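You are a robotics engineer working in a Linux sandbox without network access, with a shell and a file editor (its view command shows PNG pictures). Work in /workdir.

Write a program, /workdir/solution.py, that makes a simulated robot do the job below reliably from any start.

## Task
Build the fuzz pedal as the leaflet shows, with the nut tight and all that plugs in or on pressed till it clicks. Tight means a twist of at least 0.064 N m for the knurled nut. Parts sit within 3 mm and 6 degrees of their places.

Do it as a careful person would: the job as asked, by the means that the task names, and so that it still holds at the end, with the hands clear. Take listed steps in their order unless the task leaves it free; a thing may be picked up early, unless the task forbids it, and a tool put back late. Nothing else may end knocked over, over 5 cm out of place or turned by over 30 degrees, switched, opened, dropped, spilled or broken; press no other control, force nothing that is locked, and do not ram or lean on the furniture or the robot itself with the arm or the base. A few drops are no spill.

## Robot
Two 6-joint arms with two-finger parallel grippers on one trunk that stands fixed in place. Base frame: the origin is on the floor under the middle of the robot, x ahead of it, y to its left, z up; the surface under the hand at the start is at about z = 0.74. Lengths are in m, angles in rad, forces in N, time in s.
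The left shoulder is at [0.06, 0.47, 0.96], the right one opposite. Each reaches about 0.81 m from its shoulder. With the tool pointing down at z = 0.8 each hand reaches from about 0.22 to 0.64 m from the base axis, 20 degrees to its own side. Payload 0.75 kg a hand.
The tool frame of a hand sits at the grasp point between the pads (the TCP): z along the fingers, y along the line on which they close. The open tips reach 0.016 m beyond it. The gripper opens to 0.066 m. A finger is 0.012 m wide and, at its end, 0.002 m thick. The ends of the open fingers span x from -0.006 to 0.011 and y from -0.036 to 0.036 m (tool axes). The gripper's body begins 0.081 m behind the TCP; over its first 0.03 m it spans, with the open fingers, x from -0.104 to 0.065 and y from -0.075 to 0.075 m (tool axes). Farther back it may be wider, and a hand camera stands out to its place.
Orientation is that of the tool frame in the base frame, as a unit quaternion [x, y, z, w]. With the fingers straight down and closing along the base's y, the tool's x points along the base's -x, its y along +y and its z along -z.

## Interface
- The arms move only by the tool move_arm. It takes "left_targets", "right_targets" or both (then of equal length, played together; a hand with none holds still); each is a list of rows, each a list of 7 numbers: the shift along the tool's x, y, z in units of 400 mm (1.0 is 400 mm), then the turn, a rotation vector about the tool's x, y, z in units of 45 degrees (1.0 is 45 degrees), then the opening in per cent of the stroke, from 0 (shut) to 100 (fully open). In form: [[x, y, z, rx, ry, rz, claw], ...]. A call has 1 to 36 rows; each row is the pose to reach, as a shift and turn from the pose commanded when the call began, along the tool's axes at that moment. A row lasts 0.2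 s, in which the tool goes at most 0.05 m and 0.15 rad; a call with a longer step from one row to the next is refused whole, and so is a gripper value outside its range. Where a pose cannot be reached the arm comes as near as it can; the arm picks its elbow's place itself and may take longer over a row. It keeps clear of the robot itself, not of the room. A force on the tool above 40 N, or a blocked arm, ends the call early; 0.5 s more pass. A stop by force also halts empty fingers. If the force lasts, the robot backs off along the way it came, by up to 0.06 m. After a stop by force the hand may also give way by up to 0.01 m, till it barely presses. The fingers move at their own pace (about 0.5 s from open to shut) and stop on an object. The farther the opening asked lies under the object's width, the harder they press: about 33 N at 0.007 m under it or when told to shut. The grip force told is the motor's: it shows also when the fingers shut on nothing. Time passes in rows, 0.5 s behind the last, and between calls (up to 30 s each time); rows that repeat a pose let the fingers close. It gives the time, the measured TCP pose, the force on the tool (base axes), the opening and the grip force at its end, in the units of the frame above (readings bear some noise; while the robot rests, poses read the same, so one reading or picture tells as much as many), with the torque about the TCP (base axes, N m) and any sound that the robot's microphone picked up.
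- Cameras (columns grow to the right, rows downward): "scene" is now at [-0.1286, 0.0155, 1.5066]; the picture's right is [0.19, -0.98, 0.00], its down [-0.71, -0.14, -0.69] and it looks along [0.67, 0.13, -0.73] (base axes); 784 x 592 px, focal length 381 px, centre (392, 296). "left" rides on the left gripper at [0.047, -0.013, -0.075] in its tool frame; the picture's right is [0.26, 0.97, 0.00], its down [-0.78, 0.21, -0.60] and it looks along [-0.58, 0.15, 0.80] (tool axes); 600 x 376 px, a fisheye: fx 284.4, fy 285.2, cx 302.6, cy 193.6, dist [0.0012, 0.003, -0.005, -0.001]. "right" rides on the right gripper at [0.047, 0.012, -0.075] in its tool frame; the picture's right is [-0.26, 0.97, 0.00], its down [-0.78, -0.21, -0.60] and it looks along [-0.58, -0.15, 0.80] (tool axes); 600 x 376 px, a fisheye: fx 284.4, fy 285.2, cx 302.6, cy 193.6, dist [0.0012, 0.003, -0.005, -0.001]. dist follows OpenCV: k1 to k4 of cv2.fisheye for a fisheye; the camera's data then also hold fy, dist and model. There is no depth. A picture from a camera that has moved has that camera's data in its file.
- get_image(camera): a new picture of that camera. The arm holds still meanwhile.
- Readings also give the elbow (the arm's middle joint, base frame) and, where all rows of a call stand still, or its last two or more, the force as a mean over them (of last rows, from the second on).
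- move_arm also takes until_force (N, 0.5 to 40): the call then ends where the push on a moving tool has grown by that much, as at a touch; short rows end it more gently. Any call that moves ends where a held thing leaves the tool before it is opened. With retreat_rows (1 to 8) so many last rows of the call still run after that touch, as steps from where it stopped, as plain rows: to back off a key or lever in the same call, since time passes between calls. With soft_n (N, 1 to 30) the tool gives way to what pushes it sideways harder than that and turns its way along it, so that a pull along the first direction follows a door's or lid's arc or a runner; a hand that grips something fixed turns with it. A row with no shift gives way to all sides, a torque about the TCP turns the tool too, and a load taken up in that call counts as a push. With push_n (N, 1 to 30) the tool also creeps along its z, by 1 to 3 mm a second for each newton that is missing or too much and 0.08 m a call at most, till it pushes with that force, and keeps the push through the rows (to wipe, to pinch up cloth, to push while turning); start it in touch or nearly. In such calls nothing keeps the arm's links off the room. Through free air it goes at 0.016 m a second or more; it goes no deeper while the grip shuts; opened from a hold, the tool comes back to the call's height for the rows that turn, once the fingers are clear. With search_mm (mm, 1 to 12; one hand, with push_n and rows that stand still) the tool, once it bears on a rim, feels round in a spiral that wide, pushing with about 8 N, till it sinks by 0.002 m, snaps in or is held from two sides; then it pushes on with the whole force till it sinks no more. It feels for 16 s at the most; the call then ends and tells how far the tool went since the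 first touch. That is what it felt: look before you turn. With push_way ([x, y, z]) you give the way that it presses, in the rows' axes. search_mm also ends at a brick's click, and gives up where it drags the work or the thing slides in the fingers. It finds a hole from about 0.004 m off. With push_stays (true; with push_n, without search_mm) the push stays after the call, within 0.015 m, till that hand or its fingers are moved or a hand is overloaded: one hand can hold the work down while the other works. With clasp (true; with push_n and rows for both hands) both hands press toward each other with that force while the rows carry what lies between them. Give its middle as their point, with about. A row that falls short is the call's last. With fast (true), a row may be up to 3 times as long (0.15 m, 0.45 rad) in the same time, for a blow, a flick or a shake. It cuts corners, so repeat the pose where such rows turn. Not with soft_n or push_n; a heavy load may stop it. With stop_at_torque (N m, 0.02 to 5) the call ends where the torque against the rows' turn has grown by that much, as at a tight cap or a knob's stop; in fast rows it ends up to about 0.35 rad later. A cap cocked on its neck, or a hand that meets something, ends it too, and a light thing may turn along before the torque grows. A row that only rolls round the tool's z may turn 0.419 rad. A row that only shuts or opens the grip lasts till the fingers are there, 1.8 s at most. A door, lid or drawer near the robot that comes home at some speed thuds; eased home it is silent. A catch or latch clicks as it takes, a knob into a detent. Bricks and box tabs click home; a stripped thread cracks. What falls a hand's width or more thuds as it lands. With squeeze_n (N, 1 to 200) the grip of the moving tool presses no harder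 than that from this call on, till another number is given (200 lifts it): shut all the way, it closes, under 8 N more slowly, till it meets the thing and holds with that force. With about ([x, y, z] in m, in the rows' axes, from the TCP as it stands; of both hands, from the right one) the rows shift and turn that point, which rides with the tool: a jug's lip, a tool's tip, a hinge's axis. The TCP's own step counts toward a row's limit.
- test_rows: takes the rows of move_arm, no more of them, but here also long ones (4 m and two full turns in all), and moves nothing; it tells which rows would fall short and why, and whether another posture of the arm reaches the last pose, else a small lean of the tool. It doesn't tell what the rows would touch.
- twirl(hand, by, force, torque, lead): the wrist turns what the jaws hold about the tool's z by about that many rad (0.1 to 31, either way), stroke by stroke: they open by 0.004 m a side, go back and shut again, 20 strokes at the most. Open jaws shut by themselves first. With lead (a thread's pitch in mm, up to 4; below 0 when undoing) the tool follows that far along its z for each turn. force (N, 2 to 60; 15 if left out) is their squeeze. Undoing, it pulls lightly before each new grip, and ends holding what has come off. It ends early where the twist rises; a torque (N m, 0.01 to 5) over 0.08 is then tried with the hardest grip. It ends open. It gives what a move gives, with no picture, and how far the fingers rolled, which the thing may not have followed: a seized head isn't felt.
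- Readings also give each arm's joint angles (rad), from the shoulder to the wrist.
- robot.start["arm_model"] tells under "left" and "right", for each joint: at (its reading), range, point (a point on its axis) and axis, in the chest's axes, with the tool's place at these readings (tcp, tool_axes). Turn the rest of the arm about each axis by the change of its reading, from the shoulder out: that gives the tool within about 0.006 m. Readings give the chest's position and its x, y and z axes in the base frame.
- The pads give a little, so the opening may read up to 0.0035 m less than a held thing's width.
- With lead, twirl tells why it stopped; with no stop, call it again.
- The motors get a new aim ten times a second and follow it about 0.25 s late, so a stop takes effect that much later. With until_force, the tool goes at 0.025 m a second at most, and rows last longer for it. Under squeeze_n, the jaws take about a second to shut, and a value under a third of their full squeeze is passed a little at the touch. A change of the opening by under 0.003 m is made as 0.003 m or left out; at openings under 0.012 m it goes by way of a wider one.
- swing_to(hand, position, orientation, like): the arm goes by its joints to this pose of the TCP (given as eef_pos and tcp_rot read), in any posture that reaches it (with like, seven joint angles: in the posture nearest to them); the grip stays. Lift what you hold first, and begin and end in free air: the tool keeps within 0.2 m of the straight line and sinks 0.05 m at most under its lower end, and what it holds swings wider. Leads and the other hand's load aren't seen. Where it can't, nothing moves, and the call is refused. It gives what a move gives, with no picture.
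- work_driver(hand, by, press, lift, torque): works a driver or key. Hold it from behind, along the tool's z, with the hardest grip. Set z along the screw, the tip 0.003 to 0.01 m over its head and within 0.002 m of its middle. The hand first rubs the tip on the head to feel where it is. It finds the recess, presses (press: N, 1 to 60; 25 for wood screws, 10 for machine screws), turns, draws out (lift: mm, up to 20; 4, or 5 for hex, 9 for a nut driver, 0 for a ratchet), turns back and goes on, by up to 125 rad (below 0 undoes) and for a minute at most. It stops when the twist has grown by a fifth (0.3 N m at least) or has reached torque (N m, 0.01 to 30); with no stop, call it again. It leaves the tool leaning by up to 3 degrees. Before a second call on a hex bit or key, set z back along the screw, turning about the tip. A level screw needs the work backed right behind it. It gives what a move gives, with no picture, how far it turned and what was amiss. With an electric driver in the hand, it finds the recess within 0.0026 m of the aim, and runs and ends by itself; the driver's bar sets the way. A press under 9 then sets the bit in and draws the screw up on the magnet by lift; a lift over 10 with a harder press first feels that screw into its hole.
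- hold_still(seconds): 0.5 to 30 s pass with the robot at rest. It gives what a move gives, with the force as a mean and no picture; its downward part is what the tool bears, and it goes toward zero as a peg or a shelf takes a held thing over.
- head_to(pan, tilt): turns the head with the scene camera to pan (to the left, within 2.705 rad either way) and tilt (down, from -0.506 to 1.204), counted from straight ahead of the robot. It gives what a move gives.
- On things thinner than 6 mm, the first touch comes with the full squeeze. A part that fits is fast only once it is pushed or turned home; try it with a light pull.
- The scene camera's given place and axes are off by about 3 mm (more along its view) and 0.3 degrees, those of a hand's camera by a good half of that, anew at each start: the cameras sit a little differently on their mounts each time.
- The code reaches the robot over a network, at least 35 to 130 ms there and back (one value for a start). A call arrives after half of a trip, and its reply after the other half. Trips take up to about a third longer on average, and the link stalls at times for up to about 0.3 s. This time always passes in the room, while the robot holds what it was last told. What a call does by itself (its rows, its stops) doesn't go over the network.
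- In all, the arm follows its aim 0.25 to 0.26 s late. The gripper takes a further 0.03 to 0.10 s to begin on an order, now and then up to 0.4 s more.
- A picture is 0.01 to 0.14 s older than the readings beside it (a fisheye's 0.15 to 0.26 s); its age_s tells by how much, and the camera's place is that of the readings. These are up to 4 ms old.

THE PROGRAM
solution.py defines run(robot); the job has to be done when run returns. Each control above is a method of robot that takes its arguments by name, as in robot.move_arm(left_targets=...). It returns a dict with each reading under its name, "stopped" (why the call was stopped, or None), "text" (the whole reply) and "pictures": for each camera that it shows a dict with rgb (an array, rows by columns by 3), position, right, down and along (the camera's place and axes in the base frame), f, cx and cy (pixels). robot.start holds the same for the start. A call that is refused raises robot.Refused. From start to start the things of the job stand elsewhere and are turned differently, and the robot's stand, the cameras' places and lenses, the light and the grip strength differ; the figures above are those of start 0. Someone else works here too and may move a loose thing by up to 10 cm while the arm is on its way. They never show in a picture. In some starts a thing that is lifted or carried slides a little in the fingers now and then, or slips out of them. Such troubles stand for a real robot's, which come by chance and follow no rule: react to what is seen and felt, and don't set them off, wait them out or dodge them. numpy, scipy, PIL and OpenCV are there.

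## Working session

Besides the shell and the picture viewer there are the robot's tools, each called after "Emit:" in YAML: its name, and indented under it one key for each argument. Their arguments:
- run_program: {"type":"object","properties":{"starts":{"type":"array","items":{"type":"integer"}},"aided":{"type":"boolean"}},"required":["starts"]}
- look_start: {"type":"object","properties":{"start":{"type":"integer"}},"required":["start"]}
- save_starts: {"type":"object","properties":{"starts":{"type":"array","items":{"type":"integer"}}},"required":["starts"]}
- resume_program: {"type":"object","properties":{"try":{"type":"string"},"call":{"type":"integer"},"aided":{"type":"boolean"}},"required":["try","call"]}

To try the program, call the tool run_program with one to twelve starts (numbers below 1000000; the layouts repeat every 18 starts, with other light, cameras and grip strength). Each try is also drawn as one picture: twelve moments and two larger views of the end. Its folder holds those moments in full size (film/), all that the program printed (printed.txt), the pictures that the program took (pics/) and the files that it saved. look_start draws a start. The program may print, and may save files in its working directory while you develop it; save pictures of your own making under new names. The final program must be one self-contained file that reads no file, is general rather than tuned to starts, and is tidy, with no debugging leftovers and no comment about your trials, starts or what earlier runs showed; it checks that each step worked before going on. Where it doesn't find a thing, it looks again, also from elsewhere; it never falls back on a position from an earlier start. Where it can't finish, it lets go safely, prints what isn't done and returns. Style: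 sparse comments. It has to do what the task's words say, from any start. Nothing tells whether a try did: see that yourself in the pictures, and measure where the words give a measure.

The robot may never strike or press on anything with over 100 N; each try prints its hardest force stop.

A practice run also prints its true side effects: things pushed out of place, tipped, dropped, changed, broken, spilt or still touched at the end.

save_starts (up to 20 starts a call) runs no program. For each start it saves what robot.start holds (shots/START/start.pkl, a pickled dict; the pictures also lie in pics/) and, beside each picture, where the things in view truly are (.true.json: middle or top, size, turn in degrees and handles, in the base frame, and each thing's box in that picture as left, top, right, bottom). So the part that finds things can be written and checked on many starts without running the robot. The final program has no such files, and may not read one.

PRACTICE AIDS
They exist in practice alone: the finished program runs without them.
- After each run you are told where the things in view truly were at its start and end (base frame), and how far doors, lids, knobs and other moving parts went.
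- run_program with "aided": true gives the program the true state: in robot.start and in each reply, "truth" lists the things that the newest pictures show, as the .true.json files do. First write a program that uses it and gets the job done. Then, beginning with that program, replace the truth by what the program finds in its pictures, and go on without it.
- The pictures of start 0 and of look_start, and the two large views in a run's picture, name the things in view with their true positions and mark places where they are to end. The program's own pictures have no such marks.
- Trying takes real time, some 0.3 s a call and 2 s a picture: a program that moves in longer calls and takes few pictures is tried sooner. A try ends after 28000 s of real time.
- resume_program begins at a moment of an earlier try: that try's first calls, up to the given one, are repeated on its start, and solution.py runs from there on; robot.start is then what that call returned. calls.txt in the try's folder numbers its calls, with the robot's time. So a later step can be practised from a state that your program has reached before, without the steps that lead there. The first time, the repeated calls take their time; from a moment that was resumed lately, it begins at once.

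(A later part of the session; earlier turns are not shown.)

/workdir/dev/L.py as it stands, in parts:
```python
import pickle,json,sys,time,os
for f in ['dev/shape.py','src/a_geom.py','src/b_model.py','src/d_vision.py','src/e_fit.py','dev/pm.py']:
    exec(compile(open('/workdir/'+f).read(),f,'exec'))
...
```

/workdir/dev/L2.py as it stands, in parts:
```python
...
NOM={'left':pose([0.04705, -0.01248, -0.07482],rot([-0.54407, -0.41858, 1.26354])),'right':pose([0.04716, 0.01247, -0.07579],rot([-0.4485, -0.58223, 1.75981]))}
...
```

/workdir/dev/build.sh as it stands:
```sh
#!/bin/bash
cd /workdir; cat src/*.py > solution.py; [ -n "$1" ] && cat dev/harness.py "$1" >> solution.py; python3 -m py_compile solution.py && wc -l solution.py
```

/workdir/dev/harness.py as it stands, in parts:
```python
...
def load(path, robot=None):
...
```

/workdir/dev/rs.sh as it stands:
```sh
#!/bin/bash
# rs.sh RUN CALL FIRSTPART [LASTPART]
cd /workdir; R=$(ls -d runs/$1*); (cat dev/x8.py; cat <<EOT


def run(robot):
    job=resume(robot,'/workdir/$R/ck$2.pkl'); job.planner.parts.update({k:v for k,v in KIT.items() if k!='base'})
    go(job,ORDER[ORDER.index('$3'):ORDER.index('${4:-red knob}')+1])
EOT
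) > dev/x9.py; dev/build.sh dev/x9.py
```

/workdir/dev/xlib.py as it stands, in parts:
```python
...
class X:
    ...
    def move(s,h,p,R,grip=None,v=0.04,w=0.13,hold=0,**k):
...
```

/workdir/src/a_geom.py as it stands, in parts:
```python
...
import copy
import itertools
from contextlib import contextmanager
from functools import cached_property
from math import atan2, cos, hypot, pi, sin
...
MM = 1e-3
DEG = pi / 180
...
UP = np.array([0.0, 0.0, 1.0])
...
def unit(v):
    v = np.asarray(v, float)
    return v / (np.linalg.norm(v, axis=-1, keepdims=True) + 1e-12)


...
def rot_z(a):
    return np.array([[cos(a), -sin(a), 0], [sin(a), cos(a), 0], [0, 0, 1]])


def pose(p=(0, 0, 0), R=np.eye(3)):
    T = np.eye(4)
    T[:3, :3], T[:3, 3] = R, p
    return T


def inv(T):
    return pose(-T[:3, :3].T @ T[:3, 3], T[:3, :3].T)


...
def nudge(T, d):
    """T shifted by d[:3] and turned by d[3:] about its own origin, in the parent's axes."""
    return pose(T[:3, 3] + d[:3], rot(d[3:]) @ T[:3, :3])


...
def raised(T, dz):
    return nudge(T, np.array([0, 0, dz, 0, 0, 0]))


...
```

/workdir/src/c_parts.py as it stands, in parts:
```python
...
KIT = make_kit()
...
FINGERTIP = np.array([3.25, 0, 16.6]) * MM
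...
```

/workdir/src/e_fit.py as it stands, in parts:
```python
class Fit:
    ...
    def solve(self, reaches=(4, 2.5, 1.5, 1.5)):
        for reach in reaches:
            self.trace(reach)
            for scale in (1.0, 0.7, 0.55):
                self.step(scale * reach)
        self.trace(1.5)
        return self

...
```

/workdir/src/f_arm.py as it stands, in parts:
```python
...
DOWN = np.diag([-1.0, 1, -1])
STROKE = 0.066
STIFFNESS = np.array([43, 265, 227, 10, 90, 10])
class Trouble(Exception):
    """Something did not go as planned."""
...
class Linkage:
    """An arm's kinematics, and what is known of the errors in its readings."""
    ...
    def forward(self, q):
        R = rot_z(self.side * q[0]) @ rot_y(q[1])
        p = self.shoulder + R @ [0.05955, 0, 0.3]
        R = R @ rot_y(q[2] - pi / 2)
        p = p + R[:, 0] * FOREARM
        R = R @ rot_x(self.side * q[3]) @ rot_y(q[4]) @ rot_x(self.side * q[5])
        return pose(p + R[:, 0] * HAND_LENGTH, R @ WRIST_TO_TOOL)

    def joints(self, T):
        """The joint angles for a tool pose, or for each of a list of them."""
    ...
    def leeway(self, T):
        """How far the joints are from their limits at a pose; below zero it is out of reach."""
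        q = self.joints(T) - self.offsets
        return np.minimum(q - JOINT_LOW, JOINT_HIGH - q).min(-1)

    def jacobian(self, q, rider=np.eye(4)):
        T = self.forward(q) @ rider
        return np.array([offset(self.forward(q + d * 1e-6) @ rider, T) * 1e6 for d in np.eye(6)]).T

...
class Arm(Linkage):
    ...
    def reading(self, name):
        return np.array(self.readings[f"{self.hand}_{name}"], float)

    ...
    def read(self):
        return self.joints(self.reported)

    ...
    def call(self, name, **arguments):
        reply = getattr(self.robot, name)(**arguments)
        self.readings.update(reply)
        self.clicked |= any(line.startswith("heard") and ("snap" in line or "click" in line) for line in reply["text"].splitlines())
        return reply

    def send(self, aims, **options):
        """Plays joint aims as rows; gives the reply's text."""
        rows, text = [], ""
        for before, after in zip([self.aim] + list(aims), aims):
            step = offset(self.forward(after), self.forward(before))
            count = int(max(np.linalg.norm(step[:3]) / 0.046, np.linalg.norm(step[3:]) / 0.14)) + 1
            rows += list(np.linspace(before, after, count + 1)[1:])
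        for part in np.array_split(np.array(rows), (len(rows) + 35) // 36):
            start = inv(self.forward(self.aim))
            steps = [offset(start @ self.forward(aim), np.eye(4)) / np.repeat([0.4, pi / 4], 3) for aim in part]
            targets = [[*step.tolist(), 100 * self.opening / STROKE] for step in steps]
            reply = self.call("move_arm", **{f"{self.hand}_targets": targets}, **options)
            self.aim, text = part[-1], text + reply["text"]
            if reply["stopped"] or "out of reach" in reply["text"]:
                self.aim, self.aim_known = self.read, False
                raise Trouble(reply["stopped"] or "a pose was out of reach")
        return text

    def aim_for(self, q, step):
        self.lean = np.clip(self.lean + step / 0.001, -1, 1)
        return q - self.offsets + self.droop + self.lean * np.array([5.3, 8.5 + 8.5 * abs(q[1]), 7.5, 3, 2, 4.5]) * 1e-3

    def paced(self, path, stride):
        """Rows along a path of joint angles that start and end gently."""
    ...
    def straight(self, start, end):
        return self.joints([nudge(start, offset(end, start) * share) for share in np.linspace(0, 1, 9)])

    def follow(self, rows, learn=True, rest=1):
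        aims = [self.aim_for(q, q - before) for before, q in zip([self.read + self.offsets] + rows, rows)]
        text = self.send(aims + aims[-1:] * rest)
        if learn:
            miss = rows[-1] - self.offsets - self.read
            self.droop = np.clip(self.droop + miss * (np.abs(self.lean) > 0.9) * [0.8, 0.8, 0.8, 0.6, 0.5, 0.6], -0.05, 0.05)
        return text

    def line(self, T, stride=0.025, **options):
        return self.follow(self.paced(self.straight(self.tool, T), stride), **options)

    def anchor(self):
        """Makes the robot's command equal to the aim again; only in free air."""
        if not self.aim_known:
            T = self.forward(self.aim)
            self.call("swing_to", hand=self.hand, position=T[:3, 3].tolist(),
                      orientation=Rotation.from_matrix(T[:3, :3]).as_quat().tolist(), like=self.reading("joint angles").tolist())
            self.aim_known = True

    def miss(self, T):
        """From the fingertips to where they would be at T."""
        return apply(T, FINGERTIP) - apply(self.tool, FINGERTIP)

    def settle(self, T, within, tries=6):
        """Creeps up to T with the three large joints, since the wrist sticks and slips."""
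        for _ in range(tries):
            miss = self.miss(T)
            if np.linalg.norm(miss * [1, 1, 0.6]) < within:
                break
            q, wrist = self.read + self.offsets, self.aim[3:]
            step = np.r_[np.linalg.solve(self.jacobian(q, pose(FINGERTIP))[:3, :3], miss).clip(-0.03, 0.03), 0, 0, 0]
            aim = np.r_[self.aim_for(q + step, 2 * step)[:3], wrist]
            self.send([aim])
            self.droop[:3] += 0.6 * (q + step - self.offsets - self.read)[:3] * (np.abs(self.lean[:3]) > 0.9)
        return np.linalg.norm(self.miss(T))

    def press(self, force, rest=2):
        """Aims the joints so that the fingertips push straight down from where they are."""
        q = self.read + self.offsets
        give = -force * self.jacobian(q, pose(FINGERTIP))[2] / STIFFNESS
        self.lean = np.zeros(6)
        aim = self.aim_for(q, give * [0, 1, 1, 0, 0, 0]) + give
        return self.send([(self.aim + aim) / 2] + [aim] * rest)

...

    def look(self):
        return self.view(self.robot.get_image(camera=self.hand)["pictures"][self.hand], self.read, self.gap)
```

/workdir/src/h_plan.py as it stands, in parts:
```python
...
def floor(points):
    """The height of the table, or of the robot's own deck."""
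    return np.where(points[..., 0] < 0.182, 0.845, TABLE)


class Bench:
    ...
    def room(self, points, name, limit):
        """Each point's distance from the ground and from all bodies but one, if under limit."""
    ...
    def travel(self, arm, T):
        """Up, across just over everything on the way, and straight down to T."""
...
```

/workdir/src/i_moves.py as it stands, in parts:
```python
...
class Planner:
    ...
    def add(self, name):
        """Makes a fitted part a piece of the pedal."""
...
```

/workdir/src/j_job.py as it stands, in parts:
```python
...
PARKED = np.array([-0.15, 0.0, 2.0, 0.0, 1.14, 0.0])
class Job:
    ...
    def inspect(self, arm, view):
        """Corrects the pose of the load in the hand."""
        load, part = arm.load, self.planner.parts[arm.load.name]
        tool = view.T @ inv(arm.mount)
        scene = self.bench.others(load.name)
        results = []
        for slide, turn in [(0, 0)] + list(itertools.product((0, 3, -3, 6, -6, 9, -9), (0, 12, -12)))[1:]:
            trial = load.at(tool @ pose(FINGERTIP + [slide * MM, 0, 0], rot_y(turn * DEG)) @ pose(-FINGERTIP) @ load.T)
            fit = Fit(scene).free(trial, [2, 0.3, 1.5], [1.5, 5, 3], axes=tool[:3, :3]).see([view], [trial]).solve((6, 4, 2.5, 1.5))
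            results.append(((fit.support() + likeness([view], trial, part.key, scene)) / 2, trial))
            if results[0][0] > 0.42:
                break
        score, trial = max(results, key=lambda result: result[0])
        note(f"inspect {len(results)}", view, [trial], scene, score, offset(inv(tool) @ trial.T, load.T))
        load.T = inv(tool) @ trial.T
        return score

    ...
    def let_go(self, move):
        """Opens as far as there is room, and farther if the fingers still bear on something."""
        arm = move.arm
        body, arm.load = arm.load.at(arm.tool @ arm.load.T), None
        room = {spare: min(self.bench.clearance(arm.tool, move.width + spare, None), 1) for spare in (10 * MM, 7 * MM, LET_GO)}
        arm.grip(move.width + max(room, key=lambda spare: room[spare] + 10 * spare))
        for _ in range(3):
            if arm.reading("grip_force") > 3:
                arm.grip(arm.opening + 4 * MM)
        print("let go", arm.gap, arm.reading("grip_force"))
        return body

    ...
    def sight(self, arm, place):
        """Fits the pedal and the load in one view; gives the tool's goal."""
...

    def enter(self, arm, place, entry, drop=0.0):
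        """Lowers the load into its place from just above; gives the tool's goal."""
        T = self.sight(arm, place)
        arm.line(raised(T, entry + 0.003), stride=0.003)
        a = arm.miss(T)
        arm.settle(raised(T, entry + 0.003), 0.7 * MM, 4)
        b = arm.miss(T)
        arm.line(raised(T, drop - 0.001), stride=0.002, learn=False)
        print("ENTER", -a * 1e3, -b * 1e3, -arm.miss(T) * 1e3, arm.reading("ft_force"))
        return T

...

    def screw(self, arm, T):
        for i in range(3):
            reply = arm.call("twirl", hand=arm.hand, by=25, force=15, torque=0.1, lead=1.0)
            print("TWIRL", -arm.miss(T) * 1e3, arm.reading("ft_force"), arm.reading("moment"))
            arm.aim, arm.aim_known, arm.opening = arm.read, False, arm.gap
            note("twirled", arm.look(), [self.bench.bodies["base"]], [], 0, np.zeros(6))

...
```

Emit:
run_program:
  starts: [14]

```text
start 14: the program ran to its end; ended at 291 s after 246 calls; force stops 0; side effects: none; picture: runs/030_start14/film.png
truly, at the start (base frame, m): pedal base middle [0.448, -0.029, 0.75], turned -95.0 degrees; pedal cover middle [0.45, -0.141, 0.755], turned -92.0 degrees; switch washer middle [0.509, -0.262, 0.754], turned -95.0 degrees; circuit board middle [0.476, 0.102, 0.756], turned -90.0 degrees; pedal battery middle [0.286, 0.044, 0.748], turned -92.0 degrees; transistor middle [0.531, 0.194, 0.745], turned 131.0 degrees; transistor middle [0.61, 0.267, 0.745], turned 57.0 degrees; white jack socket middle [0.515, 0.037, 0.747], turned -37.0 degrees; black jack socket middle [0.577, -0.106, 0.747], turned -117.0 degrees; red potentiometer middle [0.33, 0.216, 0.748], turned -110.0 degrees; yellow potentiometer middle [0.349, 0.061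, 0.748], turned 174.0 degrees; blue potentiometer middle [0.38, 0.16, 0.748], turned -167.0 degrees; foot switch middle [0.337, -0.152, 0.748], turned -78.0 degrees; knurled nut middle [0.341, -0.257, 0.744], turned 126.0 degrees; red knob middle [0.453, -0.27, 0.748], turned -64.0 degrees; yellow knob middle [0.356, -0.205, 0.748], turned -82.0 degrees
truly, at the end (base frame, m): pedal base middle [0.448, -0.029, 0.75], turned -95.0 degrees; pedal cover middle [0.451, -0.141, 0.755], turned -92.0 degrees; switch washer middle [0.509, -0.262, 0.754], turned -95.0 degrees; circuit board middle [0.476, 0.102, 0.756], turned -90.0 degrees; pedal battery middle [0.286, 0.044, 0.748], turned -92.0 degrees; transistor middle [0.531, 0.194, 0.745], turned 131.0 degrees; transistor middle [0.61, 0.267, 0.745], turned 57.0 degrees; white jack socket middle [0.515, 0.037, 0.747], turned -37.0 degrees; black jack socket middle [0.577, -0.106, 0.747], turned -117.0 degrees; red potentiometer middle [0.33, 0.216, 0.748], turned -110.0 degrees; yellow potentiometer middle [0.349, 0.061, 0.748], turned 174.0 degrees; blue potentiometer middle [0.38, 0.16, 0.748], turned -167.0 degrees; foot switch middle [0.333, -0.079, 0.748], turned -85.0 degrees; knurled nut middle [0.341, -0.257, 0.744], turned 126.0 degrees; red knob middle [0.453, -0.27, 0.748], turned -64.0 degrees; yellow knob middle [0.356, -0.205, 0.748], turned -82.0 degrees
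```

```bash
cd /workdir && sed -i 's/points\[..., 0\] < 0.182, 0.845/points[..., 0] < 0.19, 0.85/' src/h_plan.py && cat > /tmp/a.py <<'EOF'
import pickle,numpy as np
np.set_printoptions(precision=1,suppress=True,linewidth=200)
O=pickle.load(open('/workdir/runs/030_start14/fr.pkl','rb'))
lag=np.array([o[5] for o in O]); sg=np.array([o[2] for o in O]); mid=(lag[sg>0].mean(0)+lag[sg<0].mean(0))/2; print('mid',mid*1e3)
for size in (.004,.008,.016,.032):
    for rows in (1,2,4):
        L=np.array([(o[5]-mid)*o[2] for o in O if o[0]==size and o[1]==rows])*1e3
        S=np.array([o[2] for o in O if o[0]==size and o[1]==rows])
        sd=np.sqrt((L[S>0].var(0)+L[S<0].var(0))/2*6/5)
        print(size,rows,'lag',L.mean(0),'sd',sd)
for o in O[:24]: print(o[2],o[3]*1e3,o[4]*1e3,(o[5]-mid)*1e3)
EOF
python3 /tmp/a.py
```

```text
mid [ -1.  -21.6 -11.1   0.1   1.5  -2.6]
0.004 1 lag [ 6.  14.1  6.5  1.2  1.6  4.8] sd [1.3 3.1 3.5 2.3 4.6 2.2]
0.004 2 lag [ 5.7 13.2  5.9  1.7  1.4  4.5] sd [1.1 1.8 2.1 2.2 3.8 2.9]
0.004 4 lag [ 6.  13.3  5.1  0.8  1.2  5.3] sd [1.3 1.7 3.8 2.7 2.5 2.5]
0.008 1 lag [ 5.3 13.5  8.   1.2  1.   4.3] sd [1.1 4.7 5.1 1.7 3.8 3.3]
0.008 2 lag [ 6.3 14.8  6.3  1.3  2.3  7.1] sd [1.6 3.  4.8 2.3 4.1 2.9]
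0.008 4 lag [ 6.2 15.3  3.4 -0.1  4.4  5.2] sd [1.4 1.2 2.  1.6 2.3 3.4]
0.016 1 lag [ 3.9 16.7  4.4  1.7  3.6  4. ] sd [1.5 1.9 4.  2.  3.8 2.5]
0.016 2 lag [ 5.2 14.   6.   2.1  4.2  4.3] sd [2.2 2.2 3.9 2.1 3.8 2.9]
0.016 4 lag [ 5.6 13.2  8.8  1.   1.8  5.5] sd [1.  2.4 4.  2.2 3.2 3.5]
0.032 1 lag [ 2.4 13.3  8.   1.2  5.   5.7] sd [2.7 1.6 3.3 3.2 3.5 4.5]
0.032 2 lag [ 4.1 14.4  8.5  1.8  3.9  4.7] sd [2.7 3.1 7.3 1.8 4.8 3.9]
0.032 4 lag [ 6.5 15.7  9.1  1.   4.6  4.6] sd [2.2 2.6 6.  2.5 3.8 3.7]
1 [4.2 3.6 3.3 3.2 4.5 4.7] [-0.1  6.2 11.2  6.   5.4 -0.7] [ 6.7 11.3  5.3  0.8 -7.1  5.1]
1 [4.2 4.4 4.1 4.7 4.5 3.2] [ 4.1  0.3  5.4  3.9 -7.9  2.3] [ 6.8 15.4  4.   1.5  5.3  6. ]
1 [4.6 3.3 4.4 3.5 4.6 4.1] [5.9 1.6 1.8 0.4 3.7 5.8] [ 5.4 17.   6.6  4.6  6.1  4.3]
-1 [-3.7 -3.9 -3.2 -3.4 -4.3 -4.2] [ 0.1 -1.2 -9.5 -7.4  0.6 -5. ] [ -7.   -7.3 -17.2  -0.2   3.3  -4.7]
-1 [-4.2 -3.8 -4.8 -4.8 -4.3 -4.2] [ -4.5   0.5 -13.6  -6.6   0.3  -1.7] [ -6.7 -11.6  -8.4   1.6  -1.2  -7.2]
-1 [-4.3 -3.8 -3.4 -4.4 -4.  -3.7] [-5.2 -4.1 -4.2 -3.4 -4.1 -7.6] [ -5.8 -11.3  -7.6   0.7  -1.2  -3.3]
1 [4.  4.6 4.7 3.8 4.1 3.7] [-0.   5.7  5.8  6.1  4.1  1.2] [ 5.3 18.5 -0.7  3.   7.   4.3]
1 [4.2 3.7 3.8 4.6 3.6 4.2] [ 3.9  8.4  0.9  5.  11.8 -0.7] [ 5.6 13.9  2.2  2.7 -1.2  9.2]
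1 [3.3 4.5 4.5 3.6 4.6 3.3] [ 1.7  0.8  3.1  6.6 -2.9  9.4] [ 7.2 17.6  3.6 -0.3  6.3  3.1]
-1 [-3.7 -3.4 -3.9 -4.5 -3.6 -3.3] [ 0.5 -4.5 -3.6 -6.1 -0.3 -1.3] [ -7.4 -16.4  -5.6   3.   -3.6  -5.9]
-1 [-3.8 -3.5 -3.3 -4.1 -3.7 -4.3] [ -7.9  -8.3   2.3   3.8 -10.6  -9.5] [ -3.3 -11.7 -11.2  -4.9   3.4  -0.6]
-1 [-3.5 -4.7 -3.8 -3.4 -4.2 -4.7] [-2.1  0.2 -8.5 -6.6  2.6 -1.3] [ -4.7 -16.6  -6.5  -1.7  -3.5  -4. ]
1 [3.9 4.7 4.  3.9 4.2 4.8] [0.6 8.8 2.4 5.6 7.1 8.3] [ 7.4 11.7  8.5  1.4 -1.9  6.3]
1 [4.7 3.9 4.4 4.  4.  4.5] [6.8 5.9 1.6 7.2 5.3 5.6] [ 5.3  9.7 11.4 -1.7 -3.2  5.1]
1 [3.9 4.4 4.3 4.7 3.4 4.4] [ 1.6 -0.1  9.9  5.7 -5.9  0.9] [ 7.5 14.2  5.8 -2.8  6.1  8.5]
-1 [-4.7 -4.7 -3.2 -4.6 -4.8 -4.7] [  0.1  -6.6  -2.1 -10.7 -13.6   0.8] [ -4.8 -13.4  -3.3   0.3   0.3  -7.1]
-1 [-3.4 -4.8 -4.6 -4.5 -4.  -3.6] [-4.7 -3.  -6.3  0.7 -0.7 -7. ] [ -3.6 -15.1  -1.7  -4.9  -2.9  -3.7]
-1 [-4.5 -4.7 -3.6 -4.1 -3.9 -4.7] [-5.  -6.4 -1.7 -5.3 -3.1 -5.2] [ -3.1 -13.4  -3.6  -3.7  -3.7  -3.2]
1 [3.3 4.4 4.2 3.2 4.4 3.2] [ 4.3  7.5  4.7 -0.6 12.2  6.5] [ 7.6  9.2 10.6  3.4 -5.5  6.4]
1 [4.4 4.  4.7 3.3 4.5 3.3] [ 3.   0.2  7.   6.8 -1.6  0. ] [ 9.  13.   8.3 -0.2  0.7  9.7]
1 [3.8 3.9 4.7 4.1 3.6 3.6] [6.4 2.2 3.5 4.7 3.6 4.4] [ 6.3 14.7  9.5 -0.8  0.7  8.9]
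-1 [-4.6 -3.6 -3.4 -3.7 -4.1 -4.1] [ -5.7  -2.5 -10.8   2.3  -4.9 -19.3] [ -5.6 -13.5  -1.9  -2.9  -1.7   0.8]
-1 [-4.5 -4.1 -3.7 -3.9 -4.5 -4.2] [-6.3 -2.9  0.9 -1.8 -4.1 -5.6] [ -3.8 -14.7  -6.4  -5.   -2.    2.1]
-1 [-4.7 -3.8 -4.1 -4.2 -4.6 -3.4] [ -4.7  -2.2 -11.   -4.1   3.7  -3. ] [ -3.9 -16.2   0.4  -5.1 -10.2   1.6]
```

```bash
cd /workdir && cat > /tmp/a.py <<'EOF'
exec(open('/workdir/dev/L2.py').read())
O=pickle.load(open('/workdir/runs/030_start14/fr.pkl','rb'))
a=Linkage('right',NOM['right']); q=a.joints(pose([.4,-.1,.84],rot_z(.5)@DOWN)); J=a.jacobian(q,pose(FINGERTIP)); print(q); print(J)
lag=np.array([o[5] for o in O]); sg=np.array([o[2] for o in O])
res=lag-np.where(sg[:,None]>0,lag[sg>0].mean(0),lag[sg<0].mean(0))
print(np.corrcoef(res.T))
out=unit((a.forward(q)[:3,3]-a.shoulder)*[1,1,0]); F=np.array([out,np.cross(UP,out),UP])
E=res@J[:3].T@F.T*1e3
for size in (.004,.008,.016,.032):
    for rows in (1,2,4):
        k=[i for i,o in enumerate(O) if o[0]==size and o[1]==rows]
        print(size,rows,'sd radial,tangential,z',E[k].std(0),'rot',(res[k]@J[3:].T).std(0)/DEG)
print('per joint',res.std(0)*np.linalg.norm(J[:3],axis=0)*1e3)
EOF
python3 /tmp/a.py
```

```text
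[0.83 0.65 1.34 0.   1.15 0.33]
[[-0.37 -0.09 -0.23 -0.15 -0.15 -0.  ]
 [ 0.34 -0.1  -0.25  0.13 -0.16  0.  ]
 [ 0.   -0.5  -0.27  0.    0.    0.  ]
 [ 0.   -0.74 -0.74  0.62 -0.74  0.  ]
 [-0.    0.68  0.68  0.67  0.68  0.  ]
 [ 1.    0.    0.   -0.41 -0.   -1.  ]]
[[ 1.   -0.01  0.08 -0.45 -0.1   0.48]
 [-0.01  1.   -0.63  0.14  0.62 -0.08]
 [ 0.08 -0.63  1.   -0.04 -0.57  0.03]
 [-0.45  0.14 -0.04  1.    0.03 -0.59]
 [-0.1   0.62 -0.57  0.03  1.   -0.08]
 [ 0.48 -0.08  0.03 -0.59 -0.08  1.  ]]
0.004 1 sd radial,tangential,z [1.15 0.43 1.01] rot [0.25 0.24 0.13]
0.004 2 sd radial,tangential,z [0.98 0.69 1.  ] rot [0.24 0.19 0.14]
0.004 4 sd radial,tangential,z [1.35 0.61 1.35] rot [0.22 0.24 0.15]
0.008 1 sd radial,tangential,z [0.9  0.44 1.25] rot [0.2  0.17 0.16]
0.008 2 sd radial,tangential,z [0.62 0.77 0.69] rot [0.11 0.16 0.13]
0.008 4 sd radial,tangential,z [0.79 0.46 0.57] rot [0.12 0.1  0.16]
0.016 1 sd radial,tangential,z [0.77 0.79 0.89] rot [0.12 0.11 0.1 ]
0.016 2 sd radial,tangential,z [1.08 0.86 1.02] rot [0.17 0.21 0.13]
0.016 4 sd radial,tangential,z [0.94 0.29 0.58] rot [0.15 0.12 0.12]
0.032 1 sd radial,tangential,z [1.05 1.71 0.62] rot [0.2  0.15 0.23]
0.032 2 sd radial,tangential,z [1.48 1.24 0.91] rot [0.15 0.18 0.13]
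0.032 4 sd radial,tangential,z [2.23 1.31 2.25] rot [0.33 0.36 0.25]
per joint [1.07 1.51 2.09 0.46 0.85 0.01]
```

```bash
cd /workdir && cat > dev/x9.py <<'EOF'
def run(robot):
    job=Job(robot); rng=np.random.default_rng(0); out=[]
    job.bench.travel(job.arms[0], job.arms[0].forward(PARKED)); a=job.arms[1]
    job.bench.travel(a, pose([.4,-.1,.86],rot_z(.5)@DOWN)); a.anchor()
    def show(t): print(t,a.reading('eef_pos')*1e3,(a.reading('joint angles')*1e3).astype(int),a.reading('ft_force'))
    a.send([a.aim+.01]*2); show('s')
    for i in range(8): a.send([a.aim]); show('1row')
    for i in range(6): a.send([a.aim]*5); show('5row')
    for i in range(4): a.call('hold_still',seconds=1); show('hold')
    for i in range(10):
        a.call('move_arm',right_targets=[[0,0,.001/.4,0,0,0,100]]*2); show('z+1')
EOF
dev/build.sh dev/x9.py
```

```text
1935 solution.py
```

Emit:
run_program:
  starts: [14]

```text
start 14: the program ran to its end; ended at 42 s after 35 calls; force stops 0; side effects: none; picture: runs/031_start14/film.png
truly, at the start (base frame, m): pedal base middle [0.448, -0.029, 0.75], turned -95.0 degrees; pedal cover middle [0.45, -0.141, 0.755], turned -92.0 degrees; switch washer middle [0.509, -0.262, 0.754], turned -95.0 degrees; circuit board middle [0.476, 0.102, 0.756], turned -90.0 degrees; pedal battery middle [0.286, 0.044, 0.748], turned -92.0 degrees; transistor middle [0.531, 0.194, 0.745], turned 131.0 degrees; transistor middle [0.61, 0.267, 0.745], turned 57.0 degrees; white jack socket middle [0.515, 0.037, 0.747], turned -37.0 degrees; black jack socket middle [0.577, -0.106, 0.747], turned -117.0 degrees; red potentiometer middle [0.33, 0.216, 0.748], turned -110.0 degrees; yellow potentiometer middle [0.349, 0.061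, 0.748], turned 174.0 degrees; blue potentiometer middle [0.38, 0.16, 0.748], turned -167.0 degrees; foot switch middle [0.337, -0.152, 0.748], turned -78.0 degrees; knurled nut middle [0.341, -0.257, 0.744], turned 126.0 degrees; red knob middle [0.453, -0.27, 0.748], turned -64.0 degrees; yellow knob middle [0.356, -0.205, 0.748], turned -82.0 degrees
truly, at the end (base frame, m): pedal base middle [0.448, -0.029, 0.75], turned -95.0 degrees; pedal cover middle [0.45, -0.141, 0.755], turned -92.0 degrees; switch washer middle [0.509, -0.262, 0.754], turned -95.0 degrees; circuit board middle [0.476, 0.102, 0.756], turned -90.0 degrees; pedal battery middle [0.286, 0.044, 0.748], turned -92.0 degrees; transistor middle [0.531, 0.194, 0.745], turned 131.0 degrees; transistor middle [0.61, 0.267, 0.745], turned 57.0 degrees; white jack socket middle [0.515, 0.037, 0.747], turned -37.0 degrees; black jack socket middle [0.577, -0.106, 0.747], turned -117.0 degrees; red potentiometer middle [0.33, 0.216, 0.748], turned -110.0 degrees; yellow potentiometer middle [0.349, 0.061, 0.748], turned 174.0 degrees; blue potentiometer middle [0.38, 0.16, 0.748], turned -167.0 degrees; foot switch middle [0.337, -0.152, 0.748], turned -78.0 degrees; knurled nut middle [0.341, -0.257, 0.744], turned 126.0 degrees; red knob middle [0.453, -0.27, 0.748], turned -64.0 degrees; yellow knob middle [0.356, -0.205, 0.748], turned -82.0 degrees
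s [ 391.2 -100.2  842.7] [ 836  654    0 1326   10 1204  332] [-0.2 -0.7  1.3]
1row [ 391.1 -100.3  842.4] [ 836  654    0 1326   10 1204  332] [-0.3 -0.7  0.9]
1row [ 391.  -100.3  842.2] [ 836  656    0 1326   10 1204  332] [-0.7 -0.7  1.7]
1row [ 390.6 -100.2  842. ] [ 838  656    0 1326   10 1204  332] [-0.4 -0.5  0.5]
1row [ 390.5 -100.2  841.8] [ 838  656    0 1326   10 1204  332] [-0.3 -0.8  2. ]
1row [ 390.4 -100.2  841.7] [ 838  656    0 1326   10 1204  332] [ 0.4 -1.2  0.9]
1row [ 390.3 -100.3  841.6] [ 838  656    0 1326   10 1204  332] [-1.  -0.8  0.5]
1row [ 390.2 -100.3  841.5] [ 838  656    0 1326   12 1204  332] [-0.8 -0.7  0.5]
1row [ 390.3 -100.2  841.3] [ 838  656    0 1326   12 1206  332] [-0.9 -1.   1. ]
5row [ 390.1 -100.2  841. ] [ 838  656    0 1328   12 1206  332] [-0.2 -0.1  0.5]
5row [ 390.  -100.2  840.8] [ 838  656    0 1328   12 1206  332] [ 0.2 -0.9  1.1]
5row [ 389.7 -100.3  840.7] [ 838  658    0 1328   12 1206  332] [-0.7 -0.3  1.1]
5row [ 389.6 -100.3  840.6] [ 838  658    0 1328   12 1206  332] [-0.4 -1.2  1.1]
5row [ 389.4 -100.3  840.4] [ 838  658    0 1328   12 1206  332] [-0.5 -0.4  0.8]
5row [ 389.3 -100.3  840.2] [ 840  658    0 1328   12 1206  332] [-0.9 -1.8  1.4]
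hold [ 389.  -100.5  840.2] [ 840  658    0 1328   12 1206  332] [-0.8 -0.1  1. ]
hold [ 388.9 -100.5  840.1] [ 840  658    0 1328   12 1206  332] [ 0.3 -1.5  0.5]
hold [ 388.8 -100.5  840. ] [ 840  658    0 1328   12 1206  332] [-0.4 -0.4  0.2]
hold [ 388.7 -100.5  839.8] [ 840  660    0 1328   12 1206  332] [-0.4 -0.7  0.5]
z+1 [ 388.7 -100.5  839.7] [ 840  660    0 1328   12 1206  332] [-0.1 -0.8  1.5]
z+1 [389.1 -99.7 839.4] [ 840  660    0 1328   12 1203  332] [-0.4 -0.6  1.5]
z+1 [389.1 -99.7 839.2] [ 840  660    0 1328   12 1203  332] [ 0.1 -0.2  0.9]
z+1 [389.7 -99.2 839.1] [ 840  660    0 1330   12 1197  332] [1.3 0.5 1.2]
z+1 [389.  -99.4 837.8] [ 840  660    0 1333   12 1192  332] [0.5 0.9 1.3]
z+1 [389.2 -99.1 837.5] [ 840  660    0 1335   12 1190  332] [0.1 0.  1.7]
z+1 [389.2 -99.4 835.9] [ 840  663    0 1335   12 1189  332] [0.3 1.  1.7]
z+1 [389.5 -99.  835.1] [ 840  665    0 1335   12 1185  332] [0.1 0.3 1.8]
z+1 [389.2 -99.2 834.6] [ 840  665    0 1337   12 1183  332] [ 1.1 -0.3  1.8]
z+1 [389.  -99.1 832.7] [ 841  667    0 1340   12 1178  332] [0.8 0.7 0.5]
```

```bash
cd /workdir && cat > /tmp/a.py <<'EOF'
exec(open('/workdir/dev/L2.py').read())
L=pickle.load(open('/workdir/runs/030_start14/log.pkl','rb'))[-240:]
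a=Linkage('right',NOM['right'])
lag=np.array([l[2]-l[3] for l in L]); tau=np.array([-a.jacobian(l[3]).T@np.r_[l[4],l[5]] for l in L])
k=np.arange(240); use=k%5>=2; sg=np.where((k//5)%2==0,1,-1)
for j in range(6):
    out=[]
    for s in (1,-1):
        m=use&(sg==s); out.append((round(np.corrcoef(lag[m,j],tau[m,j])[0,1],2),round(lag[m,j].std()*1e3,1),round(tau[m,j].mean(),2),round(tau[m,j].std(),2),round(np.polyfit(lag[m,j],tau[m,j],1)[0],1)))
    print(j,*[tuple(map(float,o)) for o in out])
EOF
python3 /tmp/a.py
```

```text
0 (0.41, 2.2, 0.19, 0.35, 64.3) (0.14, 2.1, -0.11, 0.31, 21.2)
1 (0.42, 2.9, 0.74, 0.7, 102.9) (0.12, 3.0, -1.05, 0.32, 13.4)
2 (0.24, 4.6, 0.46, 0.58, 30.1) (0.11, 5.0, -0.44, 0.39, 8.4)
3 (-0.12, 2.2, 0.11, 0.11, -6.0) (-0.11, 2.4, -0.11, 0.11, -5.2)
4 (0.43, 4.1, 0.05, 0.21, 21.7) (0.3, 3.7, 0.07, 0.19, 15.5)
5 (0.22, 3.5, 0.05, 0.02, 1.5) (0.13, 3.2, -0.05, 0.03, 1.0)
```

```bash
cd /workdir && cat > dev/x9.py <<'EOF'
def run(robot):
    job=Job(robot); rng=np.random.default_rng(1); res={}
    job.bench.travel(job.arms[0], job.arms[0].forward(PARKED)); a=job.arms[1]
    def s1(T):
        a.line(raised(T,.008),stride=.005); a.line(raised(T,.003),stride=.003); a.settle(raised(T,.003),.7*MM,4); a.line(T,stride=.002,learn=False)
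    def stair(T,gain,hs=(.008,.005,.0025,0)):
        for h in hs:
            d=a.droop.copy(); a.line(raised(T,h),stride=.004); a.droop=d+(a.droop-d)*gain
    def inc(T,gain,hs=(.008,.005,.0025,0)):
        a.line(raised(T,hs[0]),stride=.004); last=hs[0]
        for h in hs[1:]:
            m=a.miss(raised(T,last))*[gain,gain,.3]+[0,0,h-last]; last=h
            q=a.read+a.offsets; step=np.linalg.solve(a.jacobian(q,pose(FINGERTIP)),np.r_[m,0,0,0])
            before=a.aim_for(q,0*step); a.send([a.aim+a.aim_for(q+step,step)-before]*2)
    def inc3(T,gain,hs=(.008,.005,.0025,0)):
        a.line(raised(T,hs[0]),stride=.004); last=hs[0]
        for h in hs[1:]:
            m=a.miss(raised(T,last))*[gain,gain,.3]+[0,0,h-last]; last=h
            q=a.read+a.offsets; step=np.r_[np.linalg.solve(a.jacobian(q,pose(FINGERTIP))[:3,:3],m),0,0,0]
            before=a.aim_for(q,0*step); a.send([a.aim+a.aim_for(q+step,step)-before]*2)
    def plain(T,gain,hs=(.008,.005,.0025,0)):
        a.line(raised(T,hs[0]),stride=.004); last=hs[0]
        for h in hs[1:]:
            m=a.miss(raised(T,last))*[gain,gain,.3]+[0,0,h-last]; last=h
            a.send([a.joints(nudge(a.forward(a.aim),np.r_[m,0,0,0]))]*2)
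    S={'s1':s1,'stair1':lambda T:stair(T,1),'stair.5':lambda T:stair(T,.5),'inc.7':lambda T:inc(T,.7),'inc3.7':lambda T:inc3(T,.7),'plain.8':lambda T:plain(T,.8)}
    for i in range(16):
        while True:
            T=pose([rng.uniform(.3,.48),rng.uniform(-.22,.02),.85],rot_z(rng.uniform(-3,3))@DOWN)
            if a.leeway(T)>.1 and a.leeway(raised(T,.05))>.1 and np.linalg.norm((T[:3,3]-a.shoulder)[:2])<.57: break
        for k in rng.permutation(list(S)):
            job.bench.travel(a,raised(nudge(T,np.r_[rng.normal(0,.02,2),0,0,0,0]),.04))
            a.line(raised(nudge(T,np.r_[rng.normal(0,.001,2),0,0,0,0]),.016)); S[k](T)
            e=a.miss(T)*1e3; o=unit((T[:3,3]-a.shoulder)*[1,1,0]); res.setdefault(k,[]).append([e@o,e@np.cross(UP,o),e[2]])
    for k,v in res.items(): v=np.array(v); print(k,'mean',v.mean(0),'rms',np.sqrt((v**2).mean(0)),'max',np.abs(v).max(0))
EOF
dev/build.sh dev/x9.py
```

```text
1959 solution.py
```

Emit:
run_program:
  starts: [14]

```text
start 14: the program ran to its end; ended at 786 s after 611 calls; force stops 0; side effects: none; picture: runs/032_start14/film.png
truly, at the start (base frame, m): pedal base middle [0.448, -0.029, 0.75], turned -95.0 degrees; pedal cover middle [0.45, -0.141, 0.755], turned -92.0 degrees; switch washer middle [0.509, -0.262, 0.754], turned -95.0 degrees; circuit board middle [0.476, 0.102, 0.756], turned -90.0 degrees; pedal battery middle [0.286, 0.044, 0.748], turned -92.0 degrees; transistor middle [0.531, 0.194, 0.745], turned 131.0 degrees; transistor middle [0.61, 0.267, 0.745], turned 57.0 degrees; white jack socket middle [0.515, 0.037, 0.747], turned -37.0 degrees; black jack socket middle [0.577, -0.106, 0.747], turned -117.0 degrees; red potentiometer middle [0.33, 0.216, 0.748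], turned -110.0 degrees; yellow potentiometer middle [0.349, 0.061, 0.748], turned 174.0 degrees; blue potentiometer middle [0.38, 0.16, 0.748], turned -167.0 degrees; foot switch middle [0.337, -0.152, 0.748], turned -78.0 degrees; knurled nut middle [0.341, -0.257, 0.744], turned 126.0 degrees; red knob middle [0.453, -0.27, 0.748], turned -64.0 degrees; yellow knob middle [0.356, -0.205, 0.748], turned -82.0 degrees
truly, at the end (base frame, m): pedal base middle [0.448, -0.029, 0.75], turned -95.0 degrees; pedal cover middle [0.45, -0.141, 0.755], turned -92.0 degrees; switch washer middle [0.509, -0.262, 0.754], turned -95.0 degrees; circuit board middle [0.476, 0.102, 0.756], turned -90.0 degrees; pedal battery middle [0.286, 0.044, 0.748], turned -92.0 degrees; transistor middle [0.531, 0.194, 0.745], turned 131.0 degrees; transistor middle [0.61, 0.267, 0.745], turned 57.0 degrees; white jack socket middle [0.515, 0.037, 0.747], turned -37.0 degrees; black jack socket middle [0.577, -0.106, 0.747], turned -117.0 degrees; red potentiometer middle [0.33, 0.216, 0.748], turned -110.0 degrees; yellow potentiometer middle [0.349, 0.061, 0.748], turned 174.0 degrees; blue potentiometer middle [0.38, 0.16, 0.748], turned -167.0 degrees; foot switch middle [0.337, -0.152, 0.748], turned -78.0 degrees; knurled nut middle [0.341, -0.257, 0.744], turned 126.0 degrees; red knob middle [0.453, -0.27, 0.748], turned -64.0 degrees; yellow knob middle [0.356, -0.205, 0.748], turned -82.0 degrees
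stair1 mean [0.02 0.06 0.3 ] rms [0.61 0.63 1.5 ] max [1.01 1.12 5.  ]
plain.8 mean [ 0.21 -0.09  0.35] rms [0.6  0.8  1.35] max [1.92 1.67 3.8 ]
s1 mean [ 0.32 -0.01  0.44] rms [1.65 0.8  1.1 ] max [3.08 1.67 2.18]
stair.5 mean [0.21 0.17 0.16] rms [0.67 0.58 0.92] max [1.44 1.36 2.29]
inc.7 mean [-0.33 -0.18 -0.11] rms [0.81 0.45 0.76] max [2.2  1.   1.39]
inc3.7 mean [-0.21 -0.16  0.04] rms [0.71 0.5  1.  ] max [1.29 1.44 1.71]
```

```bash
cd /workdir && python3 - <<'EOF'
s=open('src/f_arm.py').read()
s=s.replace('''    def follow(self, rows, learn=True, rest=1):''','''    def follow(self, rows, learn=0.8):''')
a=s.index("        text = self.send(aims + aims[-1:] * rest)"); b=s.index("    def anchor(")
s=s[:a]+'''        self.send(aims + aims[-1:])
        miss = (rows[-1] - self.offsets - self.read) * (np.abs(self.lean) > 0.9)
        self.droop = np.clip(self.droop + learn * miss * [1, 1, 1, 0.75, 0.6, 0.75], -0.05, 0.05)

    def line(self, T, stride=0.025, learn=0.8):
        self.follow(self.paced(self.straight(self.tool, T), stride), learn)

    def descend(self, T, heights):
        """Comes down over T in small steps, each of which trims the last one's miss; gives the miss sideways."""
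        for height in heights:
            self.line(raised(T, height), 0.004, 0.4)
        return np.linalg.norm(self.miss(T)[:2])

'''+s[b:]
a=s.index("    def settle("); b=s.index("    def look(")
s=s[:a]+'''    def press(self, force):
        """Aims the joints so that the fingertips push straight down from where they are."""
        q = self.read + self.offsets
        give = -force * self.jacobian(q, pose(FINGERTIP))[2] / STIFFNESS
        self.lean = np.zeros(6)
        aim = self.aim_for(q, give * [0, 1, 1, 0, 0, 0]) + give
        self.send([*np.linspace(self.aim, aim, 5)[1:], aim])

    def grip(self, opening, relax=False):
        """Sets the opening; with relax the arm stops pushing as the fingers move."""
        self.opening, aim = min(opening, STROKE), self.aim
        if relax:
            self.lean, aim = np.zeros(6), self.read + self.droop
        self.send([aim] * 2)

'''+s[b:]
s=s.replace('''        self.clicked |= any(line.startswith("heard") and ("snap" in line or "click" in line) for line in reply["text"].splitlines())
''','''        for sound in re.findall(r"snap|click|pop", "".join(re.findall(r"heard:.*", reply["text"]))):
            self.clicked = sound != "pop"
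''')
s=s.replace('''        """Plays joint aims as rows; gives the reply's text."""
        rows, text = [], ""''','''        """Plays joint aims as rows."""
        rows = []''').replace('''            self.aim, text = part[-1], text + reply["text"]
''','''            self.aim = part[-1]
''').replace('''                raise Trouble(reply["stopped"] or "a pose was out of reach")
        return text
''','''                raise Trouble(reply["stopped"] or "a pose was out of reach")
''')
open('src/f_arm.py','w').write(s)
s=open('src/a_geom.py').read()
s=s.replace("import itertools\n","import itertools\nimport re\n")
open('src/a_geom.py','w').write(s)
for f in ('src/j_job.py','src/h_plan.py'):
    s=open(f).read().replace("learn=False","learn=0"); open(f,'w').write(s)
s=open('src/j_job.py').read()
s=s.replace('''arm.grip(move.width + max(room, key=lambda spare: room[spare] + 10 * spare))''','''arm.grip(move.width + max(room, key=lambda spare: room[spare] + 10 * spare), relax=True)''')
s=s.replace("if results[0][0] > 0.42:","if results[0][0] > 0.38:")
a=s.index("    def enter("); b=s.index("    def screw(")
s=s[:a]+'''    def enter(self, arm, place, entry):
        """Lowers the load into its place from just above; gives the tool's goal."""
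        for _ in range(3):
            arm.line(raised(self.sight(arm, place), entry + 0.009), 0.005)
            T = self.sight(arm, place)
            if arm.descend(T, entry + np.array([6.5, 4, 2]) * MM) < 1.4 * MM:
                break
            print("AGAIN", -arm.miss(T) * 1e3)
            arm.line(raised(T, entry + 0.014))
        b = arm.miss(T)
        arm.line(raised(T, -0.001), 0.002, learn=0)
        print("ENTER", -b * 1e3, -arm.miss(T) * 1e3, arm.reading("ft_force"))
        return T

    def install(self, move):
        arm, name = move.arm, move.body.name
        part, place = KIT[name], inv(self.bench.bodies["base"].T) @ move.goal
        self.bench.travel(arm, raised(move.goal @ inv(arm.load.T), part.entry + 0.016))
        for attempt in range(6):
            arm.clicked = False
            T = self.enter(arm, place, part.entry)
            if name in ("washer", "nut"):
                break
            for force in (8, 14, 20, 26):
                if arm.clicked or -arm.miss(T)[2] > part.entry + 0.5 * MM and force > 8:
                    break
                arm.press(force)
                print("PRESS", force, -arm.miss(T) * 1e3, arm.reading("ft_force"))
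            arm.press(3)
            self.sight(arm, place)
            if arm.clicked or name == "cover" and -arm.miss(T)[2] < 2.5 * MM:
                break
            arm.line(raised(T, part.entry + 0.014), 0.005, learn=0)
        else:
            raise Trouble(f"the {name} does not go in")
        if name in ("washer", "nut"):
            self.sight(arm, place)
        if name == "nut":
            self.screw(arm, T)
        self.let_go(move)
        arm.line(raised(arm.tool, 0.03), learn=0)
        self.planner.add(name)

'''+s[b:]
open('src/j_job.py','w').write(s)
EOF
grep -n "stride=" src/j_job.py; dev/rs.sh 024 72 battery
```

```text
172:        arm.line(raised(T, -1.5 * MM), stride=0.006, learn=0)
1944 solution.py
```

Emit:
resume_program:
  try: "024_start14"
  call: 72

```text
start 14: the program ran to its end; ended at 920 s after 488 calls; force stops 0; side effects: none; picture: runs/033_start14/film.png
truly, at the start (base frame, m): pedal base middle [0.448, -0.029, 0.75], turned -95.0 degrees; pedal cover middle [0.45, -0.141, 0.755], turned -92.0 degrees; switch washer middle [0.509, -0.262, 0.754], turned -95.0 degrees; circuit board middle [0.476, 0.102, 0.756], turned -90.0 degrees; pedal battery middle [0.286, 0.044, 0.748], turned -92.0 degrees; transistor middle [0.531, 0.194, 0.745], turned 131.0 degrees; transistor middle [0.61, 0.267, 0.745], turned 57.0 degrees; white jack socket middle [0.515, 0.037, 0.747], turned -37.0 degrees; black jack socket middle [0.577, -0.106, 0.747], turned -117.0 degrees; red potentiometer middle [0.33, 0.216, 0.748], turned -110.0 degrees; yellow potentiometer middle [0.349, 0.061, 0.748], turned 174.0 degrees; blue potentiometer middle [0.38, 0.16, 0.748], turned -167.0 degrees; foot switch middle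 [0.337, -0.152, 0.748], turned -78.0 degrees; knurled nut middle [0.341, -0.257, 0.744], turned 126.0 degrees; red knob middle [0.453, -0.27, 0.748], turned -64.0 degrees; yellow knob middle [0.356, -0.205, 0.748], turned -82.0 degrees
truly, at the end (base frame, m): pedal base middle [0.426, -0.075, 0.75], turned 66.0 degrees; pedal cover middle [0.451, -0.158, 0.755], turned -98.0 degrees; switch washer middle [0.509, -0.262, 0.754], turned -95.0 degrees; circuit board middle [0.412, -0.069, 0.757], turned 66.0 degrees; pedal battery middle [0.475, -0.097, 0.757], turned 66.0 degrees; transistor middle [0.438, -0.101, 0.763], turned 156.0 degrees; transistor middle [0.453, -0.067, 0.763], turned -25.0 degrees; white jack socket middle [0.414, -0.087, 0.764], turned 67.0 degrees; black jack socket middle [0.427, -0.058, 0.764], turned 67.0 degrees; red potentiometer middle [0.371, -0.065, 0.773], turned -115.0 degrees; yellow potentiometer middle [0.382, -0.04, 0.773], turned -114.0 degrees; blue potentiometer middle [0.398, -0.063, 0.773], turned 66.0 degrees; foot switch middle [0.446, -0.084, 0.777], turned 67.0 degrees; knurled nut middle [0.341, -0.257, 0.744], turned 126.0 degrees; red knob middle [0.453, -0.27, 0.748], turned -64.0 degrees; yellow knob middle [0.356, -0.205, 0.748], turned -82.0 degrees
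 score 0.73 d [ 2.85  1.93 -0.01] [-0.47 -0.46 -0.32]
take red pot miss [ 0.48 -0.43  0.17]
gap 0.0148 0.016 33.4 miss [ 0.58 -0.24  0.47]
  note 108 inspect 1 red pot score 0.51 d [ 0.09 -0.48 -0.77] [ 0.5  -0.99  0.53]
  note 109 sight red pot score 0.61 d [ 0.02 -0.09  0.13] [0.07 0.2  0.2 ]
     pedal 0.53 [-0.82 -0.6   0.08 -0.05 -0.27  0.35] load on pedal [-0.55 -2.12 19.3   0.02  0.05 -0.61]
  note 110 sight red pot score 0.60 d [ 0.1   0.04 -0.13] [-0.06  0.11 -0.54]
     pedal 0.52 [ 0.12  0.35  0.31 -0.07 -0.02  0.04] load on pedal [ 0.16  0.09 12.23 -0.13 -0.15  0.38]
ENTER [-0.79 -0.31  4.36] [-0.14  0.87  0.05] [-0.9  0.1  3.5]
   [520 move_arm] heard: snap
PRESS 8 [-0.51  0.81 -1.27] [-1.2  1.6 11. ]
  note 111 sight red pot score 0.46 d [-0.57  0.25  0.69] [-0.4  -0.81  0.13]
     pedal 0.48 [ 0.12 -0.13 -0.26 -0.19 -0.09 -0.06] load on pedal [ 0.13  1.57 -1.33  0.17  0.54  0.74]
   [523 move_arm] heard: pop
   [524 move_arm] heard: snap
let go 0.0238 0.0
== checkpoint 525 red pot t=848.4 real=275
===== switch
  note 112 locate switch score 0.44 d [-1.96  3.21 -0.02] [-0.13  1.11  0.71]
take switch miss [ 0.3  -0.4  -1.03]
gap 0.0157 0.017 33.1 miss [-0.69 -1.4  -0.84]
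  note 113 inspect 1 switch score 0.40 d [ 1.07 -0.02 -0.27] [ 0.07  3.45 -0.05]
  note 114 inspect 21 switch score 0.14 d [-0.37 -0.37  0.85] [ 1.46 -0.79  1.24]
put [ 0.24 -0.76  0.22] [-2.7 -1.7  6. ]
let go 0.0269 0.1
  note 115 locate switch score 0.58 d [ 0.36 -6.21 -0.  ] [-0.36  0.73  1.86]
take switch miss [-1.05 -0.09  0.9 ]
gap 0.0157 0.017 32.8 miss [-1.64  0.83  1.18]
  note 116 inspect 1 switch score 0.43 d [-0.38 -0.23  0.32] [ 0.61 -0.93  0.36]
  note 117 sight switch score 0.47 d [ 0.17 -0.14  0.21] [0.19 0.29 0.92]
     pedal 0.49 [ 0.69 -0.01  0.05  0.71  0.24 -0.14] load on pedal [-1.23  4.51 14.85 -0.27  1.09 -0.93]
  note 118 sight switch score 0.45 d [-0.15 -0.12 -0.02] [ 0.21 -0.22  0.35]
     pedal 0.48 [-0.24  0.07  0.46 -0.09 -0.22 -0.01] load on pedal [ 0.74  0.29 11.54  0.   -0.3  -0.21]
ENTER [ 0.26 -0.33  6.51] [0.8  0.08 1.17] [-1.5 -2.7  3.1]
PRESS 8 [ 0.8  -0.02  0.77] [-1.4 -1.3  9.5]
   [555 move_arm] heard: snap
PRESS 14 [ 0.63  0.23 -0.55] [ 0.2  1.4 14.8]
  note 119 sight switch score 0.43 d [-0.49  0.35  0.16] [ 0.07 -1.29 -1.18]
     pedal 0.44 [ 0.5   0.17 -0.41 -0.06 -0.1  -0.05] load on pedal [ 0.69  0.07 -0.23 -0.25 -1.8   1.21]
let go 0.0269 0.1
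== checkpoint 559 switch t=906.4 real=299
===== cover
STUCK no hand can take the cover
```

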